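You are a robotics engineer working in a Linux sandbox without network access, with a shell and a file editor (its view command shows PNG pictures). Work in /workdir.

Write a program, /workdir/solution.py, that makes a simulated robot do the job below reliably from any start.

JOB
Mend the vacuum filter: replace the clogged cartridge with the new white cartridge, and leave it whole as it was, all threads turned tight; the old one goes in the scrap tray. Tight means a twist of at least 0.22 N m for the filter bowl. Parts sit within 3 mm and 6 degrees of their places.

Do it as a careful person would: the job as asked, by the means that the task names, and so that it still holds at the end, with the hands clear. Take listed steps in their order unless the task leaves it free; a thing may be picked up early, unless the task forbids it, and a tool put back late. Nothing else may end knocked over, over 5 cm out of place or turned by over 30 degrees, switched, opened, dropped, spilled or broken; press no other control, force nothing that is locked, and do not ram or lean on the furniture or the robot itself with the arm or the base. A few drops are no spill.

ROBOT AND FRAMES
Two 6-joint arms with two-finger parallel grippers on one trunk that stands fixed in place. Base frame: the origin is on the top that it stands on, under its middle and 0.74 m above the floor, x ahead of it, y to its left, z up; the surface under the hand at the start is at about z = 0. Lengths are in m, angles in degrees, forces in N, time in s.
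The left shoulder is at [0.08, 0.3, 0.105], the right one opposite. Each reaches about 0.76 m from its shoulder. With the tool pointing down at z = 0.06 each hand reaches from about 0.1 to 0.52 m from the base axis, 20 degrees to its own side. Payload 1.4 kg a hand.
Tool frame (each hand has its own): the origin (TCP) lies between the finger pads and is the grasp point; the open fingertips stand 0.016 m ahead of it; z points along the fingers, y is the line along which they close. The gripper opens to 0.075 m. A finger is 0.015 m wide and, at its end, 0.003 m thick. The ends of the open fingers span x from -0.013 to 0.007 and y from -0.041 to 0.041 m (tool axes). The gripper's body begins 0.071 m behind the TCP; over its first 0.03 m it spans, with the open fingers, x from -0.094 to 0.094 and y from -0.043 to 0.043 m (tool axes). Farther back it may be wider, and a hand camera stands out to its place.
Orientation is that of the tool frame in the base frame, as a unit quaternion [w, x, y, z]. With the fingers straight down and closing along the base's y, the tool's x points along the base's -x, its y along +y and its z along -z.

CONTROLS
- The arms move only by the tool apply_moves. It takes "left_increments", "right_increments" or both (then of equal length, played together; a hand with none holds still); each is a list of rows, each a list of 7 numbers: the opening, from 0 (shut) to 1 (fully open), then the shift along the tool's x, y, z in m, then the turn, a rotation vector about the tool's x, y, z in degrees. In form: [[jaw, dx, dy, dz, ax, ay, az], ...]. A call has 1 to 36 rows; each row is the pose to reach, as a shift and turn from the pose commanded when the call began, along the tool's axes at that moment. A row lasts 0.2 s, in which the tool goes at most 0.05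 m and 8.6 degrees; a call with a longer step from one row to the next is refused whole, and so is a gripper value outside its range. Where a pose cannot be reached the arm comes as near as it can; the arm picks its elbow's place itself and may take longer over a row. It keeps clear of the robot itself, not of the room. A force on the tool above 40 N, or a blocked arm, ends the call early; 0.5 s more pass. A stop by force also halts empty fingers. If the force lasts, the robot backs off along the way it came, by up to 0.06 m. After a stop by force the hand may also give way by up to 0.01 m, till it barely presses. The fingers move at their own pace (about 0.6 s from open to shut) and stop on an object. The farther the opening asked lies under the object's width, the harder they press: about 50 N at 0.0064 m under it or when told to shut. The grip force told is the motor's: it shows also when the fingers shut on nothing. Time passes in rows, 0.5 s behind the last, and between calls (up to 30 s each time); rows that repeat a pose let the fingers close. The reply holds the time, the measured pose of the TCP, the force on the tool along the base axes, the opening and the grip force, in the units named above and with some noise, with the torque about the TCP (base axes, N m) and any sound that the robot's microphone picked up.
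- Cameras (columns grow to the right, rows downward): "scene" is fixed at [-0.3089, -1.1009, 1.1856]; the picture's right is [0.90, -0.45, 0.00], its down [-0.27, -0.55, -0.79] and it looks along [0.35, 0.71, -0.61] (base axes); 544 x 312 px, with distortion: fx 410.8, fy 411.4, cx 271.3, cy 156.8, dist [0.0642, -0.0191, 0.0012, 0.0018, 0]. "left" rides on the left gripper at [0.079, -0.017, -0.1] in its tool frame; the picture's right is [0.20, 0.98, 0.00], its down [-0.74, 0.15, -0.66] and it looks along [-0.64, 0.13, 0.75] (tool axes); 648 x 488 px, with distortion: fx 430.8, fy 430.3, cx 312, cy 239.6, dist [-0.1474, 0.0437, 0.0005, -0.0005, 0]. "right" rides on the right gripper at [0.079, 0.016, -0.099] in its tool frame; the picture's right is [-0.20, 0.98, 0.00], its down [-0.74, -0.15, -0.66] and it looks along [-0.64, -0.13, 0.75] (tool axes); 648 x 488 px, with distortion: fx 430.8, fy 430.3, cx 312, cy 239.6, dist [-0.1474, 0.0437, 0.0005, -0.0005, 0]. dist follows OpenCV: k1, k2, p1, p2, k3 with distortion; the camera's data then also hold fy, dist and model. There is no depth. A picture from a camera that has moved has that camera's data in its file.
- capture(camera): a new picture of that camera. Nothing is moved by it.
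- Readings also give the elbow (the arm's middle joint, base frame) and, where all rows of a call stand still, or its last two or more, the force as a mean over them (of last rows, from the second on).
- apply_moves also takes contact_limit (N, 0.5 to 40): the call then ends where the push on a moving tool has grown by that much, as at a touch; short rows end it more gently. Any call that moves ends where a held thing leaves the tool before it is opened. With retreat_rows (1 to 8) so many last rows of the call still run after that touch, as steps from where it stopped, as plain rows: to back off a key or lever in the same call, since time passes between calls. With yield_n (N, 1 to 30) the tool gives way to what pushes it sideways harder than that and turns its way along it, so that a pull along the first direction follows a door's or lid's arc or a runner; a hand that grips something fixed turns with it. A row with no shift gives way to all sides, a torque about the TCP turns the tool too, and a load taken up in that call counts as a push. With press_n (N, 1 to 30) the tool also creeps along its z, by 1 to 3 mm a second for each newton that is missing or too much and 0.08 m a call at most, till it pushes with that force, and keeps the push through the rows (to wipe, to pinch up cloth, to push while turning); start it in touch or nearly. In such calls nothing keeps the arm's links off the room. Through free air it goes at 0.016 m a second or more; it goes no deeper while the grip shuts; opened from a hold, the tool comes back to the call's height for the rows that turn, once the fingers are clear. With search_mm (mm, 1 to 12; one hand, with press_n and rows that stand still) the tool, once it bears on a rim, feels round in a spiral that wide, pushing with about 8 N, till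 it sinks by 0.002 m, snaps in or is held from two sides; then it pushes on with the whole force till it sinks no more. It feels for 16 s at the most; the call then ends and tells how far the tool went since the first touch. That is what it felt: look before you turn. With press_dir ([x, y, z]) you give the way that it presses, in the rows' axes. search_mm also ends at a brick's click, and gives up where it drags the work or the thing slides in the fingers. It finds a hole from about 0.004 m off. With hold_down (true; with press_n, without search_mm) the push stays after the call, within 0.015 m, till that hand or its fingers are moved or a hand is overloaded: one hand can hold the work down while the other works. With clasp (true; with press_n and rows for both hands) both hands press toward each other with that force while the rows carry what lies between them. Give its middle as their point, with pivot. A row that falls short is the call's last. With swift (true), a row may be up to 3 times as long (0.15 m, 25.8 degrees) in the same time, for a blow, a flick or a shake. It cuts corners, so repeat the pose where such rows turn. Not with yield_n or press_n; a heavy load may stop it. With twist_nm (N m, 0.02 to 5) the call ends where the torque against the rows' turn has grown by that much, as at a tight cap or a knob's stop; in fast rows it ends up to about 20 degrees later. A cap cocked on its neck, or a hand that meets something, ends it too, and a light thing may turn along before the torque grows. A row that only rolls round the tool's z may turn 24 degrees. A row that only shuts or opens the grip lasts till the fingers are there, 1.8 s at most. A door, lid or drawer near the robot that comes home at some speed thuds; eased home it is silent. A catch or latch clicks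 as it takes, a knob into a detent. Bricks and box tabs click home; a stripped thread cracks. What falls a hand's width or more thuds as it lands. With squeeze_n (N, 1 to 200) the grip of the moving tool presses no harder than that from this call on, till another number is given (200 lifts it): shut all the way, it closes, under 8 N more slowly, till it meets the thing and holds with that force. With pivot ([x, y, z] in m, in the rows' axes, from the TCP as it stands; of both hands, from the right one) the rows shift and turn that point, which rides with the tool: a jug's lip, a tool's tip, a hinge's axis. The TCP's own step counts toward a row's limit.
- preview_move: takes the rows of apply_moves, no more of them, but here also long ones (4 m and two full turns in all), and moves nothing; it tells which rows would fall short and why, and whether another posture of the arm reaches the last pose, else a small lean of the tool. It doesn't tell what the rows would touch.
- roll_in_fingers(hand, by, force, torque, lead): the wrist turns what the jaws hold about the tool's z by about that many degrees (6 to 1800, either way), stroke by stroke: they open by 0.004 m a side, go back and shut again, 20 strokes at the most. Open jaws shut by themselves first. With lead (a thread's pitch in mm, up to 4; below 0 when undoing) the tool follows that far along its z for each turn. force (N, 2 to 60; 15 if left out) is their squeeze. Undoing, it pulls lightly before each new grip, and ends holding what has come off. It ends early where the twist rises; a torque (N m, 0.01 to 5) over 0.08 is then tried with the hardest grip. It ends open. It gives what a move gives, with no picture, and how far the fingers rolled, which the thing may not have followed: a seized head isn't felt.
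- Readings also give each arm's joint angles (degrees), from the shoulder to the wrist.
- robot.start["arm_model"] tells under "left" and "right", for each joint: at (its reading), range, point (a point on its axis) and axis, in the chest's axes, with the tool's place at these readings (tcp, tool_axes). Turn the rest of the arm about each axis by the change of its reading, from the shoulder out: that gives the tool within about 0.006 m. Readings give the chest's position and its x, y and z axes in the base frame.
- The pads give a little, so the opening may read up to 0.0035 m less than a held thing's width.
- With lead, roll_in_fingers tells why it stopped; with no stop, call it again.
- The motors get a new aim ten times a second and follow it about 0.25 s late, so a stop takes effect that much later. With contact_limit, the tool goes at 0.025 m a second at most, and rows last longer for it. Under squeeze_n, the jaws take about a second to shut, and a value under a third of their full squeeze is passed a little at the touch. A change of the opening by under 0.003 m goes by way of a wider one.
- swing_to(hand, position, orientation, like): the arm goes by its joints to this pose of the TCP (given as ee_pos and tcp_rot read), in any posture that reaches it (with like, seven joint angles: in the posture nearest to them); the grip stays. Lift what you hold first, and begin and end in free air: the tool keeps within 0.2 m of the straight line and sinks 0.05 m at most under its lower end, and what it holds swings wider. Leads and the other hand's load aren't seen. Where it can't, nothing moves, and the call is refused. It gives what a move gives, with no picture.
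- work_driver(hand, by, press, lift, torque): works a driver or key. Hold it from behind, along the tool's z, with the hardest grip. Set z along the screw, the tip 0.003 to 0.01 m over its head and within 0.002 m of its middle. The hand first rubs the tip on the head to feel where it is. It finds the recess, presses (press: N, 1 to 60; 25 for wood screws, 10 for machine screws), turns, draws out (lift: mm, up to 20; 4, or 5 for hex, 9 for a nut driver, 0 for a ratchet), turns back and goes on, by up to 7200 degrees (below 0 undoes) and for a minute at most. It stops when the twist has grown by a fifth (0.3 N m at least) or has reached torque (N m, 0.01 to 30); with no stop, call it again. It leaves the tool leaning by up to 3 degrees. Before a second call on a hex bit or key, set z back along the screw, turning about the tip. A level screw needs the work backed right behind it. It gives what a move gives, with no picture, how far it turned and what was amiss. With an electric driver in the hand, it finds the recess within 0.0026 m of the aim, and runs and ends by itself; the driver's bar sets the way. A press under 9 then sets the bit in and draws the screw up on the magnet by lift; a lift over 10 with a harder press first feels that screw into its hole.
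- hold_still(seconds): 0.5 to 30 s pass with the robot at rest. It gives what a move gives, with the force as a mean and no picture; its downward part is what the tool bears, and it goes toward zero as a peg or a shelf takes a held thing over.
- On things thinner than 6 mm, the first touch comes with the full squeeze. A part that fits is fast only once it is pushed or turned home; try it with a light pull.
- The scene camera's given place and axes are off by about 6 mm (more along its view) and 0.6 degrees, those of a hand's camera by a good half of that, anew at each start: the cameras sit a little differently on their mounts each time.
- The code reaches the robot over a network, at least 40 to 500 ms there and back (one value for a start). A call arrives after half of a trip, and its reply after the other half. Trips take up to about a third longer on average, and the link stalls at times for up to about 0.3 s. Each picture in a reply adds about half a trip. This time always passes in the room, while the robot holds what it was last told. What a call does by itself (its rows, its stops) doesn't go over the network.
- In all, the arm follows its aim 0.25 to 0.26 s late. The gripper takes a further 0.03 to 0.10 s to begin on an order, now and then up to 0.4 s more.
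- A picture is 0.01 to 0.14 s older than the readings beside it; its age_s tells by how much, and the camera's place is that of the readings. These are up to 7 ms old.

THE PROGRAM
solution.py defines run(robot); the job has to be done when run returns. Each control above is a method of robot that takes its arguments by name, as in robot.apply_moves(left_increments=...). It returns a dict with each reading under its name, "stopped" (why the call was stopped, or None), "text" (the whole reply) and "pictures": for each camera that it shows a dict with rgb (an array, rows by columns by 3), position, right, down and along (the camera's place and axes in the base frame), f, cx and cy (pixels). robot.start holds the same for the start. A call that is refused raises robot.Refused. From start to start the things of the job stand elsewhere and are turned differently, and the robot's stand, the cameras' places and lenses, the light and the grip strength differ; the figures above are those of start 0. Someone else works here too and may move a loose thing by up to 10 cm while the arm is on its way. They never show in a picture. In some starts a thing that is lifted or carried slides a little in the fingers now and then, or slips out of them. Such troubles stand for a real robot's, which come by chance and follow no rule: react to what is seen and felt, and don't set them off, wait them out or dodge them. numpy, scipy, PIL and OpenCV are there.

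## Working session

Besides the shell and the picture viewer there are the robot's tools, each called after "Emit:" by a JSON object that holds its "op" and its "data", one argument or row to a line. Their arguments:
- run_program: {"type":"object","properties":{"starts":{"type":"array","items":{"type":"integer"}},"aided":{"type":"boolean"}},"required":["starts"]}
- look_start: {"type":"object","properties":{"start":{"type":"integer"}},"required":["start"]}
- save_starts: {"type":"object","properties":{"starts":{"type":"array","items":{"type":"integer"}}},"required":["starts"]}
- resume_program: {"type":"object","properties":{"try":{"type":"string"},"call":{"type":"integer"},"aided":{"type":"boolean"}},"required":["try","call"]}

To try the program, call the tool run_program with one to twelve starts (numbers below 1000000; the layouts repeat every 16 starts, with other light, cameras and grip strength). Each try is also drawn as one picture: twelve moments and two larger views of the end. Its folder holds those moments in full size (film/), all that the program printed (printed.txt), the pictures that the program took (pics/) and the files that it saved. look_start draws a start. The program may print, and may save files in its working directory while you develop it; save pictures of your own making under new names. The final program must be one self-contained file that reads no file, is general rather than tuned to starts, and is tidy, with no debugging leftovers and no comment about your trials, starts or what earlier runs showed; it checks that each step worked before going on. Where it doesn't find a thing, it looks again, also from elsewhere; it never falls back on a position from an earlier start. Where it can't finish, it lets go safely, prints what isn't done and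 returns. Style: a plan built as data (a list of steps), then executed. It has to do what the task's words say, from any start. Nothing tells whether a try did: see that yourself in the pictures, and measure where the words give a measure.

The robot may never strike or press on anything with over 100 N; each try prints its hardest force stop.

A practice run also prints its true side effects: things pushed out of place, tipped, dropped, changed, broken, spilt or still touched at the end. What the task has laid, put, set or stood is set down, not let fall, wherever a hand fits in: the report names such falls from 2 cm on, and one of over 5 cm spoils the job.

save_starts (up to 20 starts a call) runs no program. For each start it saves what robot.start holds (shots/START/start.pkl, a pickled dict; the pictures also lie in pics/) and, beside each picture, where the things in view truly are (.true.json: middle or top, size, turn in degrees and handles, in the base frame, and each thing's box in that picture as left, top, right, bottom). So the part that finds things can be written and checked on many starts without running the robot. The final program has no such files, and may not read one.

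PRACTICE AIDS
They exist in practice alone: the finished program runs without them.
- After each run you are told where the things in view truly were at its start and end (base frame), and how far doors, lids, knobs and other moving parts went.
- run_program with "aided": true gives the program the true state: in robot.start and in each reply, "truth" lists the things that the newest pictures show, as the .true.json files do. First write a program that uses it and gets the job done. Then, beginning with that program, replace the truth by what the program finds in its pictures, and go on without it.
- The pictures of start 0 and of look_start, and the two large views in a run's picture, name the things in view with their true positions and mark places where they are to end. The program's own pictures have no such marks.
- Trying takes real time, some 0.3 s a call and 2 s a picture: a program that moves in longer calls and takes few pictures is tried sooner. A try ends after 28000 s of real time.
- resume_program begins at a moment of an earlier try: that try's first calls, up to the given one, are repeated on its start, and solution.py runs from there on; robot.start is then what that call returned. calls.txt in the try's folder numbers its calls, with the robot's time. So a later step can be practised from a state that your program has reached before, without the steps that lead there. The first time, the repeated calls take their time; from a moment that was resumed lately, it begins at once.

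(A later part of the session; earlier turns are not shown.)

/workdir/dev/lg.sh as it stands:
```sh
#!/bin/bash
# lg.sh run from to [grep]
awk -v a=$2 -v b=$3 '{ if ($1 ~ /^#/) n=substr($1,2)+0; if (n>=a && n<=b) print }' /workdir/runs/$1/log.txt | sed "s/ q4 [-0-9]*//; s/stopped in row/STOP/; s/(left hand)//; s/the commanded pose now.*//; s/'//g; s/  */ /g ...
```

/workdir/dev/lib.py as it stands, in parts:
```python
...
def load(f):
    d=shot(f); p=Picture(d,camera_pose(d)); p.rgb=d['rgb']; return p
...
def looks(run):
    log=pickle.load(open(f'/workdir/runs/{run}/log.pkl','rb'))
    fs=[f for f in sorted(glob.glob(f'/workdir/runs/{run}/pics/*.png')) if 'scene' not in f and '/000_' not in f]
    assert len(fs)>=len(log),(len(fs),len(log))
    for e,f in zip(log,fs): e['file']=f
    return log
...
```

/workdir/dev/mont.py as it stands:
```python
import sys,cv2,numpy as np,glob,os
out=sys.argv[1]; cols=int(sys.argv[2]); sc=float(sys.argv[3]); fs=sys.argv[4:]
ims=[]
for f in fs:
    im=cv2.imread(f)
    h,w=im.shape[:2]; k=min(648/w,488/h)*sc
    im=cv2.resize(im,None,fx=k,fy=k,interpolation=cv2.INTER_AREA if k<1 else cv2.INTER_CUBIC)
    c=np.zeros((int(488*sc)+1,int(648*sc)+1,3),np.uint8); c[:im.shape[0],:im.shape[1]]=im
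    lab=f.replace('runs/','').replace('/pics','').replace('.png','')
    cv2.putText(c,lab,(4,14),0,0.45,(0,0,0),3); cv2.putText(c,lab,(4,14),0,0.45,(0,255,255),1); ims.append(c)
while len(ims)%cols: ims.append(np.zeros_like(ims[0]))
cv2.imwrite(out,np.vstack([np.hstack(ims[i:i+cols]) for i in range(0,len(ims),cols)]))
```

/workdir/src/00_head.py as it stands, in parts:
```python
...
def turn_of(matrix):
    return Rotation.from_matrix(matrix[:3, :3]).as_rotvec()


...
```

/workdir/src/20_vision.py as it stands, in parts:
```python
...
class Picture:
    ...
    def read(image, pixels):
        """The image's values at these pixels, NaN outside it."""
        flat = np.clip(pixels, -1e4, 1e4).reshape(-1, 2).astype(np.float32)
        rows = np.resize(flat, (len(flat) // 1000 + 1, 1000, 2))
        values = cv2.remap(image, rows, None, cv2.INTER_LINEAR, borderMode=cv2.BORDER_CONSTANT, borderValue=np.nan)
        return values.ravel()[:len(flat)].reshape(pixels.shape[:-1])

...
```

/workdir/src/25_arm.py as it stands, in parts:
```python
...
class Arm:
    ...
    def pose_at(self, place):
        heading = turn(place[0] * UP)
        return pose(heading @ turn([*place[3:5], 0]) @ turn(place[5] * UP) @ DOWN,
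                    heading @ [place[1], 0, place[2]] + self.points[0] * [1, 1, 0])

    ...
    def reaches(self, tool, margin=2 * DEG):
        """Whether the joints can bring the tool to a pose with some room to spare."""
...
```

```bash
cd /workdir; cat > dev/t7.py <<'EOF'
exec(open('dev/lib.py').read())
for run in ['010_start0','010_start1','010_start2']:
    L=[e for e in looks(run) if 'found' in e and e['n']<25 and e['tool'][2,3]<.09]
    A=[];b=[]
    for e in L:
        R=e['tool'][:3,:3]; f=e['found'][:3,3]
        print(e['n'],f*1000,'slant',e['slant'][:2]/DEG,'lift %.1f'%(e['lift']*1000),'yaw %.0f'%(np.arctan2(-R[1,0],-R[0,0])/DEG),'headyaw %.1f'%(turn_of(e['found'])[2]/DEG),e['fit'])
        A.append(np.c_[np.eye(2),-R[:2,:2]]); b.append(f[:2])
    for idx in ([0,1,2,3],[0,2],[0,1],[0,3],[1,3]):
        x=np.linalg.lstsq(np.vstack([A[i] for i in idx]),np.concatenate([b[i] for i in idx]),rcond=None)[0]
        print(idx,x*1000,'res',(np.vstack(A)@x-np.concatenate(b))*1000)
    print('mount',L[0]['mount'][:3,3]*1000)
EOF
python dev/t7.py; W=230 dev/lg.sh 010_start2 22 42
```

```text
13 [324.2 111.    0. ] slant [-0.5 -3.2] lift -1.9 yaw -36 headyaw -1.8 (0.9123505976095617, 229)
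16 [322.  109.5   0. ] slant [-0.2 -3.5] lift -1.5 yaw 4 headyaw -1.4 (0.929368029739777, 250)
18 [321.3 108.2   0. ] slant [-0.2 -3.4] lift 0.7 yaw 44 headyaw -1.4 (0.9392523364485982, 201)
21 [325.9 110.6   0. ] slant [-0.9 -2.9] lift -1.6 yaw -76 headyaw -1.8 (0.9090909090909091, 200)
24 [328.4 111.    0. ] slant [-0.3 -3.3] lift -0.6 yaw -116 headyaw -1.8 (0.8181818181818182, 117)
[0, 1, 2, 3] [324.4 107.9  -2.1  -2.2] res [-0.3 -0.1  0.1  0.5  0.1 -0.2  0.1 -0.1 -1.2 -2.1]
[0, 2] [324.4 107.9  -2.   -2.4] res [ 0.  -0.   0.2  0.7  0.   0.   0.4 -0.2 -1.  -2.4]
[0, 1] [325.3 107.3  -3.1  -2.4] res [-0.  -0.   0.  -0.   0.1 -1.4  1.   0.3  0.4 -2. ]
[0, 3] [324.5 108.5  -1.7  -1.9] res [ 0.  -0.   0.6  0.8  0.6  0.4 -0.  -0.  -1.5 -1.8]
[1, 3] [324.7 107.7  -2.5  -1.9] res [-0.4 -0.3  0.   0.   0.3 -0.9  0.  -0.  -1.  -1.9]
mount [ 82.6 -16.4 -99.3]
13 [318.9 195.8  -0. ] slant [1.4 2.6] lift 0.6 yaw -22 headyaw 0.3 (0.975609756097561, 280)
16 [319.5 196.6   0. ] slant [1.4 2.6] lift -1.1 yaw 18 headyaw 0.3 (0.9626556016597511, 232)
18 [320.8 197.4   0. ] slant [1.4 2.8] lift -1.4 yaw 58 headyaw 0.5 (0.8982035928143712, 150)
20 [317.8 193.9   0. ] slant [1.2 2.7] lift 0.3 yaw -61 headyaw 0.1 (0.9736842105263158, 222)
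22 [315.7 194.7   0. ] slant [1.  3.8] lift -0.4 yaw -103 headyaw 0.1 (0.9682539682539683, 122)
[0, 1, 2, 3] [318.  196.9   1.7   1.3] res [ 0.2 -0.8  0.6 -0.4 -0.8  0.3 -0.   0.9  0.7  0.8]
[0, 2] [318.9 197.7   0.7   1.8] res [ 0.  -0.   0.6 -0.4  0.   0.  -0.   2.4  1.4  2.8]
[0, 1] [318.1 197.    1.2   0.8] res [-0.  -0.   0.  -0.  -1.3  0.2  0.2  1.7  1.4  1.4]
[0, 3] [315.6 196.5   3.3  -0.7] res [-0.   0.  -1.   1.5 -4.   2.3 -0.  -0.  -0.2 -1.6]
[1, 3] [317.  196.3   2.5   0.5] res [ 0.2 -0.9 -0.  -0.  -2.1  0.8  0.   0.   0.3 -0.7]
mount [  80.2  -17.7 -102.3]
12 [271.5 201.1   0. ] slant [-0.9 -0.5] lift 0.1 yaw -25 headyaw 0.1 (0.9767441860465116, 252)
15 [271.1 201.4   0. ] slant [-0.6 -0.7] lift 0.4 yaw 15 headyaw 0.2 (0.97165991902834, 240)
17 [271.2 200.9   0. ] slant [-0.8 -0.8] lift 1.4 yaw 55 headyaw 0.4 (0.8726114649681529, 137)
19 [271.8 200.7   0. ] slant [-1.4 -0.7] lift -0.5 yaw -64 headyaw 0.1 (0.9854368932038835, 203)
21 [273.3 201.4   0. ] slant [-1.1 -0.7] lift -1.4 yaw -105 headyaw 0.1 (1.0, 119)
[0, 1, 2, 3] [271.3 200.7   0.1  -0.4] res [ 0.1  0.   0.1 -0.3 -0.2  0.1 -0.   0.1 -1.6 -0.9]
[0, 2] [271.4 200.8  -0.   -0.3] res [ 0.   0.   0.2 -0.4  0.   0.  -0.1  0.3 -1.7 -0.6]
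[0, 1] [270.8 200.8   0.5  -0.6] res [-0.   0.  -0.   0.  -0.6  0.6 -0.3 -0.1 -2.1 -1.3]
[0, 3] [271.1 200.5   0.1  -0.7] res [ 0.   0.  -0.1 -0.3 -0.6  0.  -0.   0.  -1.6 -1.2]
[1, 3] [271.  200.7   0.3  -0.7] res [ 0.1  0.1 -0.   0.  -0.6  0.4  0.   0.  -1.7 -1.2]
mount [ 72.4 -14.8 -92.2]
 #22 l t30 1r j0.00 [0. 0. 0.] [0. -0. -0.] {squeeze_n: 30} p [271.4 200. 76.8] F [2.4, -1.4, 0.9] Tz 0.0 w52.0 q6 -69 
 #23 l t35 22r j0.00 [1.9 1.5 -1.4] [0.6 0.7 -160.7] p [272.1 202.4 76.3] F [2.6, -3.7, -2.1] Tz -0.11 w52.2 q6 70 
 #24 l t36 2r j0.00 [-0.1 0.1 -5. ] [-0. 0. 0.] p [271.5 202.5 77.2] F [-5.2, -2.8, -18.9] Tz -0.08 w52.4 q6 70 
 #25 l t37 1r j0.00 [0.1 -0.1 5. ] [-0. 0. 0.] p [272.1 202.5 76.5] F [1.3, -1.4, -4.9] Tz 0.01 w52.4 q6 70 
 #26 l t39 1r j0.91 [0. 0. 0.] [-0. -0. 0.] p [271.9 202.4 76. ] F [-0.1, -0.4, 0.2] Tz -0.01 w68.4 q6 70 
 #27 l t44 24r j0.91 [-0.1 -1.7 -2.3] [0.1 -1.1 159.5] p [274.5 200.4 80.3] F [-2.6, 1.9, -2.0] Tz 0.06 w68.4 q6 -68 
 #28 l t45 1r j0.91 [0.7 -1.4 2.1] [0.4 0.3 1. ] p [273.4 201.5 78. ] F [3.8, -2.8, 1.3] Tz 0.07 w68.4 q6 -69 
 #29 l t47 1r j0.00 [-0. 0. 0.] [-0. -0. -0.] {squeeze_n: 30} p [272.4 202.5 78.2] F [-3.5, 2.7, -0.6] Tz 0.05 w51.5 q6 -69 
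 #30 l t52 22r j0.00 [-0.8 1.2 -1. ] [0.2 -0.4 -160.2] p [271.1 200.5 77.8] F [4.1, -4.2, 0.2] Tz -0.07 w51.4 q6 70 
 #31 l t53 2r j0.00 [-0. 0.1 -5. ] [-0. 0. 0.] p [271.1 200.7 79.8] F [-5.9, -1.1, -19.4] Tz -0.08 w51.4 q6 70 
 #32 l t54 1r j0.00 [0. -0.1 5. ] [-0. 0. -0.] p [271.3 201.1 78.8] F [5.6, -2.8, -1.7] Tz -0.12 w51.2 q6 70 
 #33 l t55 1r j0.90 [0. 0. 0.] [0. 0. 0.] p [271.1 201.4 78.6] F [-1.6, 0.1, 0.2] Tz 0.01 w67.3 q6 70 
 #34 l t61 24r j0.90 [-1.3 -1.8 -0.6] [-0.8 -0.8 159.4] p [276.8 200.2 79.7] F [2.3, -1.5, 0.3] Tz 0.01 w67.3 q6 -68 
 #35 l t62 1r j0.90 [0.3 -3.7 0.6] [0.9 -0.4 0.8] p [273.2 201.8 79.8] F [-2.9, 2.1, -2.3] Tz -0.07 w67.3 q6 -69 
 #36 l t63 1r j0.00 [0. -0. 0.] [-0. -0. 0.] {squeeze_n: 30} p [272.1 202. 80. ] F [0.8, -0.6, 0.3] Tz -0.04 w51.5 q6 -69 
 #37 l t68 22r j0.00 [-0.2 1.3 -0. ] [-0.2 0.1 -160.2] p [271.2 200.9 79.2] F [0.9, -1.5, 0.1] Tz -0.1 w51.1 q6 70 
 #38 l t69 2r j0.00 [-0. 0.1 -5. ] [0. 0. 0.] p [271.1 200.6 79.9] F [-6.4, 0.4, -15.5] Tz -0.03 w51.1 q6 70 
 #39 l t70 1r j0.00 [0. -0.1 5. ] [0. 0. -0.] p [271. 200.5 79.1] F [2.7, 0.2, 0.9] Tz -0.09 w51.1 q6 70 
 #40 l t71 1r j0.89 [0. 0. -0.] [0. -0. 0.] p [272.4 201.1 79.4] F [2.0, 0.4, 0.9] Tz -0.04 w67.4 q6 70 
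 #41 l t77 24r j0.89 [-0.8 -0.6 -0.6] [-0.1 -0.4 159. ] p [275.1 201.3 79.5] F [-2.3, 2.6, -1.1] Tz 0.08 w67.4 q6 -68 
 #42 l t78 1r j0.89 [-0.2 -1.1 -0.3] [0.3 -0.2 1. ] p [274.1 201.6 80.8] F [-1.7, 1.4, -1.0] Tz 0.0 w67.4 q6 -69 
```

```bash
cd /workdir; W=250 dev/lg.sh 010_start0 94 103 | grep -v level;  W=250 dev/lg.sh 010_start0 134 138| grep -v level; W=270 dev/lg.sh 010_start0 176 186 | grep -v level;  W=270 dev/lg.sh 010_start0 208 225 | grep -v level; python - <<'EOF'
exec(open('dev/lib.py').read())
for s in range(6):
    class R: start=pickle.load(open(f'shots/{s}/start.pkl','rb'))
    print(Arm(R,'left').given_mount[:3,3]*1000,end=' ')
print(R.start['arm_model']['left']['range'],R.start['arm_model']['left']['at'])
EOF
```

```text
 #94 look l tool [323.4 111.1 125.8] (w, ([200, 12, 24], -123.0, 0)) (b, ([136, -44, 34], 172.0, 0)) (c, ([320, 100, 76], -87.0, 0))
 #95 l t184 12r j0.75 [-3. -0.4 41.7] [0.1 0. -0.3] {contact_limit: 12} p [324. 110.4 84.3] F [0.7, -0.4, 1.7] Tz 0.01 w56.3 q6 0 
 #96 look l tool [324.1 111.5 82.1] (w, ([200, 12, 24], -123.0, 0)) (b, ([136, -44, 34], 172.0, 0)) (c, ([320, 100, 76], -87.0, 0))
 #97 l t187 1r j0.00 [0. -0. -0.] [-0. -0. -0.] {squeeze_n: 30} p [323.7 110.8 83.9] F [-0.3, -1.1, 0.3] Tz 0.01 w34.9 q6 0 
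 #98 l t190 10r j0.00 [1.7 0.9 -34.7] [-0. -0.2 -0.1] {contact_limit: 15} p [325.7 109.9 117.3] F [-1.4, 1.1, -0.9] Tz 0.03 w34.2 q6 0 
 #99 l t191 2r j0.00 [2.3 0.4 -39.3] [0. -6.1 -0. ] p [324.1 109.9 155.7] F [-3.8, 2.8, -2.1] Tz -0.01 w34.2 q6 0 
 #100 l t194 12r j0.00 [167.6 71. -8.3] [0.1 6.2 -23.6] p [229.3 264.5 157.3] F [-1.6, -0.1, -1.9] Tz 0.0 w34.2 q6 0 
 load clogg [-2. 0.2 30.6] [-0.1 -0.4 -0. ] fit 0.49 84 foot [231.5 264.6 124.3]
 #101 look l tool [229.4 265. 154.9] (w, ([200, 12, 24], -123.0, 0)) (b, ([136, -44, 34], 172.0, 0)) (c, ([229, 259, 151], -56.0, 1))
 found scrap [262.7 247.6 -0.7] [0.9 0.4 3.4]
 #102 l t196 2r j0.00 [-34.3 -10.2 -2. ] [-0.4 0.2 2.6] p [258. 248.4 157.6] F [-4.1, 1.3, -2.7] Tz 0.01 w34.2 q6 0 
 #103 l t198 5r j0.00 [-7.6 -0.4 71. ] [0.1 -0.1 0. ] p [263.3 248.2 87.1] F [-3.1, -0.2, -0.2] Tz 0.04 w34.2 q6 0 
 load clogg [-2. 0.2 30.7] [-0.2 -0.3 -0. ] fit 0.57 97 foot [265. 248.6 54.7]
 #134 look l tool [325. 111.1 106.8] (w, ([319, 100, 102], -98.0, 0)) (b, ([136, -44, 34], 172.0, 0)) (c, ([262, 242, 28], -58.0, 0))
 #135 l t241 9r j0.00 [-1.5 -0.1 29.7] [-0. -0.1 -0.2] {contact_limit: 8} p [325. 109.8 82.8] F [-1.8, 0.3, -0.7] Tz -0.03 w34.9 q6 0 STOP 9 : the force on the tool changed by as much as was asked; 
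 load white [0.3 0.1 29.5] [-0.1 -0.1 -0. ] fit 0.61 105 foot [324.8 110.7 50.6]
 #136 look l tool [325. 110.5 80.1] (w, ([320, 100, 76], -98.0, 0)) (b, ([136, -44, 34], 172.0, 0)) (c, ([262, 242, 28], -58.0, 0))
 #137 l t243 1r j0.68 [0. 0. 0.] [-0. 0. -0.] p [324.1 110.3 82.8] F [1.3, -1.2, 1.5] Tz -0.01 w51.2 q6 0 
 #138 l t244 5r j0.68 [4.7 0.5 -73.9] [-0.2 -6.3 0. ] p [324.8 110.6 155.8] F [5.1, -3.4, 2.9] Tz 0.06 w51.2 q6 0 
 #176 l t292 1r j0.00 [0.6 -1.3 0.1] [-0.1 -0.1 0.6] p [322.9 109. 92. ] F [-3.1, 2.1, -0.9] Tz 0.04 w51.8 q6 73 
 #177 l t294 6r j0.00 [0. -0.4 16.5] [0. -0. 0.2] {contact_limit: 8} p [322.7 109.5 79.8] F [-4.9, 4.6, -3.1] Tz -0.01 w51.8 q6 73 STOP 6 : the force on the tool changed by as much as was asked; 
 load bowl [1.4 0.6 36.5] [-0.5 0.3 -0. ] fit 0.47 155 foot [321.6 108.5 43.8]
 #178 look l tool [322.8 109.2 80.4] (w, ([320, 100, 76], -98.0, 0)) (b, ([320, 100, 80], -74.0, 0)) (c, ([262, 242, 28], -58.0, 0))
 #179 l t302 34r j0.00 [4.9 -0. 0. ] [0.6 1.3 160.3] {press_n: 4, twist_nm: 0.3} p [323.5 105.9 79.8] F [5.0, -2.4, 4.5] Tz 0.1 w51.8 q6 -73 
 load bowl [3.2 0.5 35.5] [-0.1 2.1 -0. ] fit 0.37 125 foot [327.1 109.4 45.1]
 #180 look l tool [324.7 106.7 80.6] (w, ([320, 100, 76], -98.0, 0)) (b, ([320, 100, 79], 125.0, 0)) (c, ([262, 242, 28], -58.0, 0))
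 #181 l t304 1r j0.90 [0. 0. 0.] [0. -0. -0.] p [319.8 105.7 78.3] F [-0.1, 0.7, -0.5] Tz -0.02 w67.9 q6 -73 
 #182 l t309 24r j0.90 [2.2 0.3 -1.1] [-0.9 -1.3 -160.4] p [319.3 107.9 78.9] F [3.4, -1.9, 0.9] Tz -0.04 w67.9 q6 73 
 #183 l t310 1r j0.90 [-0.6 -0.9 -0.4] [0.4 -0.3 -0.1] p [319.8 107.4 78.6] F [-3.3, 1.6, -2.1] Tz -0.06 w67.9 q6 73 
 #184 l t311 1r j0.90 [-0.6 -0.5 -0.5] [0.2 -0.3 0.2] p [320.8 107.6 79.7] F [-2.0, 0.5, -0.5] Tz -0.01 w67.9 q6 73 
 #185 l t313 1r j0.00 [-0. 0. 0.] [0. 0. -0.] {squeeze_n: 30} p [320.7 107.7 79.7] F [0.9, 0.2, 0.5] Tz -0.02 w52.0 q6 73 
 #186 l t320 34r j0.00 [2.3 -0.4 -0. ] [1.1 1.6 160. ] {press_n: 4, twist_nm: 0.3} p [325.2 108.9 79. ] F [5.9, -1.5, 6.2] Tz 0.09 w52.0 q6 -72 
 load bowl [1.2 0.9 35.3] [-0.3 3.2 -0. ] fit 0.33 112 foot [328.5 111.3 44.9]
 #208 l t375 34r j0.00 [2.6 -0.4 -0. ] [0.9 1.3 160.2] {press_n: 4, twist_nm: 0.3} p [325.2 109.5 79.4] F [2.0, -0.8, 4.7] Tz 0.03 w51.3 q6 -72 
 load bowl [-3.9 0.5 39.2] [0.1 -1.3 0. ] fit 0.50 161 foot [326. 107.4 41.3]
 #209 look l tool [326.4 110.3 80.6] (w, ([320, 100, 76], -98.0, 0)) (b, ([320, 100, 76], -141.0, 0)) (c, ([262, 242, 28], -58.0, 0))
 #210 l t377 1r j0.90 [0. 0. 0.] [0. 0. 0.] p [320.8 106.1 77.3] F [1.0, -0.7, 0.9] Tz 0.04 w67.2 q6 -72 
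 #211 l t382 24r j0.90 [1.5 -0.5 -2.6] [-0.2 -1. -159.6] p [319.2 107.7 77.9] F [5.0, -3.5, 1.5] Tz -0.04 w67.2 q6 72 
 #212 l t383 1r j0.90 [-1.3 -1.4 -2.2] [0.3 -0.6 -0.5] p [321.5 107.3 80.5] F [3.9, -2.6, -0.4] Tz -0.07 w67.2 q6 73 
 #213 l t385 1r j0.00 [0. 0. 0.] [-0. -0. -0.] {squeeze_n: 30} p [321. 107.7 80.3] F [-4.5, 3.0, 0.1] Tz 0.02 w51.2 q6 73 
 #214 l t392 34r j0.00 [2.5 -0.2 -0. ] [0.9 1.3 160.1] {press_n: 4, twist_nm: 0.3} p [325. 108.9 80.5] F [6.1, -2.5, 5.1] Tz 0.07 w51.2 q6 -72 
 load bowl [-3.6 0.3 41.3] [0.3 -1. 0. ] fit 0.51 161 foot [326. 107.5 40.2]
 #215 look l tool [326.3 110.1 81.6] (w, ([320, 100, 76], -98.0, 0)) (b, ([320, 100, 75], 65.0, 0)) (c, ([262, 242, 28], -58.0, 0))
 #216 l t394 1r j0.90 [0. 0. 0.] [0. -0. -0.] p [321.8 106.2 78.4] F [-1.0, 1.1, 0.8] Tz 0.02 w67.2 q6 -73 
 #217 l t400 24r j0.90 [0.9 -1.3 -1.8] [0.3 -0.8 -160. ] p [319.2 107.2 78.7] F [2.0, -0.4, 0.1] Tz -0.01 w67.2 q6 72 
 #218 l t401 1r j0.90 [-1.6 -1. -1.7] [0.2 -0.9 -0.1] p [321.3 107.7 80.3] F [-1.9, 0.6, -1.2] Tz -0.04 w67.2 q6 73 
 #219 l t402 1r j0.00 [-0. 0. -0.] [-0. 0. -0.] {squeeze_n: 30} p [321.3 107.9 80.2] F [-2.9, 2.3, -0.2] Tz 0.04 w51.6 q6 73 
 #220 l t410 34r j0.00 [2.8 -0.1 -0. ] [0.8 1.1 160.2] {press_n: 4, twist_nm: 0.3} p [325.8 110.7 80.5] F [-2.0, 2.9, -1.3] Tz -0.15 w51.5 q6 -54 STOP 31 : the torque grew by the amount asked; the commanded pose is now the measured one
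 load bowl [-4.1 0.1 41.1] [0.8 -0.9 0. ] fit 0.50 159 foot [327.9 108.3 40.6]
 #221 look l tool [326.9 111.7 81.7] (w, ([320, 100, 76], -98.0, 0)) (b, ([320, 100, 74], -70.0, 0)) (c, ([262, 242, 28], -58.0, 0))
 #222 l t412 1r j0.90 [0. 0. 0.] [-0. -0. -0.] p [324.5 110.2 80.1] F [-1.5, 1.4, -1.4] Tz -0.04 w67.6 q6 -53 
 #223 l t414 5r j0.90 [4. -1.4 -73.2] [-0.8 -2.5 -0. ] p [324.6 110.1 153.3] F [-2.0, 1.5, -3.0] Tz 0.01 w67.6 q6 -54 
 #224 l t417 10r j0.90 [23.2 -48.2 0.3] [-1.5 -2.8 -59.4] p [278.8 138.3 153.9] F [-0.6, 1.5, -0.4] Tz -0.07 w67.6 q6 -0 
 #225 look l tool [279. 138.7 154.8] (w, ([320, 100, 76], -98.0, 0)) (b, ([320, 100, 74], -70.0, 0)) (c, ([262, 242, 28], -58.0, 0))
[  78.1  -16.8 -100.1] [ 78.9 -15.5 -99.7] [ 78.2 -16.5 -99.7] [ 79.1 -17.1 -99.5] [ 79.4 -16.2 -99.8] [ 79.8 -17.1 -99.7] [[-148.0, 173.0], [-88.0, 118.0], [0.0, 0.0], [2.0, 175.0], [-88.0, 88.0], [2.0, 178.0], [-118.0, 118.0]] [0.27, 24.66, 0.0, 77.75, 77.3, 89.85, 0.38]
```

```bash
cd /workdir; cat > dev/t8.py <<'EOF'
exec(open('dev/lib.py').read())
class R: start=pickle.load(open('shots/0/start.pkl','rb'))
a=Arm(R,'left'); print(a.points[0]); rs=np.arange(.04,.58,.02)
print('            ',''.join(str(int(round(r*100))//10) if int(round(r*100))%10==0 else ' ' for r in rs))
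for z in (.025,.075,.11,.155):
    for side,lean in ((0,0),(0,15),(0,40),(0,-15),(0,-40),(40,0),(50,0)):
        print('%.3f %3d %3d'%(z,side,lean),''.join('#' if a.reaches(a.pose_at([0.3,r,z,side*DEG,-lean*DEG,0])) else '.' for r in rs))
EOF
python dev/t8.py; python dev/mont.py /tmp/m.png 3 0.9 $(ls runs/010_start1/pics/*left.png | sed -n '24p;30p;33p') ; ls runs/010_start1/pics/*left.png | sed -n '24,60p' | xargs -n1 basename | tr '\n' ' '
```

```text
[0.1 0.3 0.1]
                1    2    3    4    5   
0.025   0   0 ######################.....
0.025   0  15 #########################..
0.025   0  40 ....#######################
0.025   0 -15 #################..........
0.025   0 -40 #########..................
0.025  40   0 ####################.......
0.025  50   0 ###################........
0.075   0   0 ####################.......
0.075   0  15 ########################...
0.075   0  40 ..#########################
0.075   0 -15 ###############............
0.075   0 -40 #####......................
0.075  40   0 .#################.........
0.075  50   0 ..###############..........
0.110   0   0 .#################.........
0.110   0  15 .######################....
0.110   0  40 .##########################
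0.110   0 -15 ..#########................
0.110   0 -40 ...........................
0.110  40   0 .....###########...........
0.110  50   0 .........###...............
0.155   0   0 .....#########.............
0.155   0  15 ...##################......
0.155   0  40 .##########################
0.155   0 -15 ...........................
0.155   0 -40 ...........................
0.155  40   0 ...........................
0.155  50   0 ...........................
145_left.png 153_left.png 156_left.png 160_left.png 163_left.png 166_left.png 170_left.png 173_left.png 177_left.png 179_left.png 180_left.png 181_left.png 183_left.png 187_left.png 191_left.png 193_left.png 196_left.png 200_left.png 204_left.png 207_left.png 211_left.png 213_left.png 215_left.png 217_left.png 220_left.png 224_left.png 226_left.png 229_left.png 231_left.png 233_left.png 238_left.png 241_left.png 247_left.png 255_left.png 262_left.png 271_left.png 278_left.png 
```

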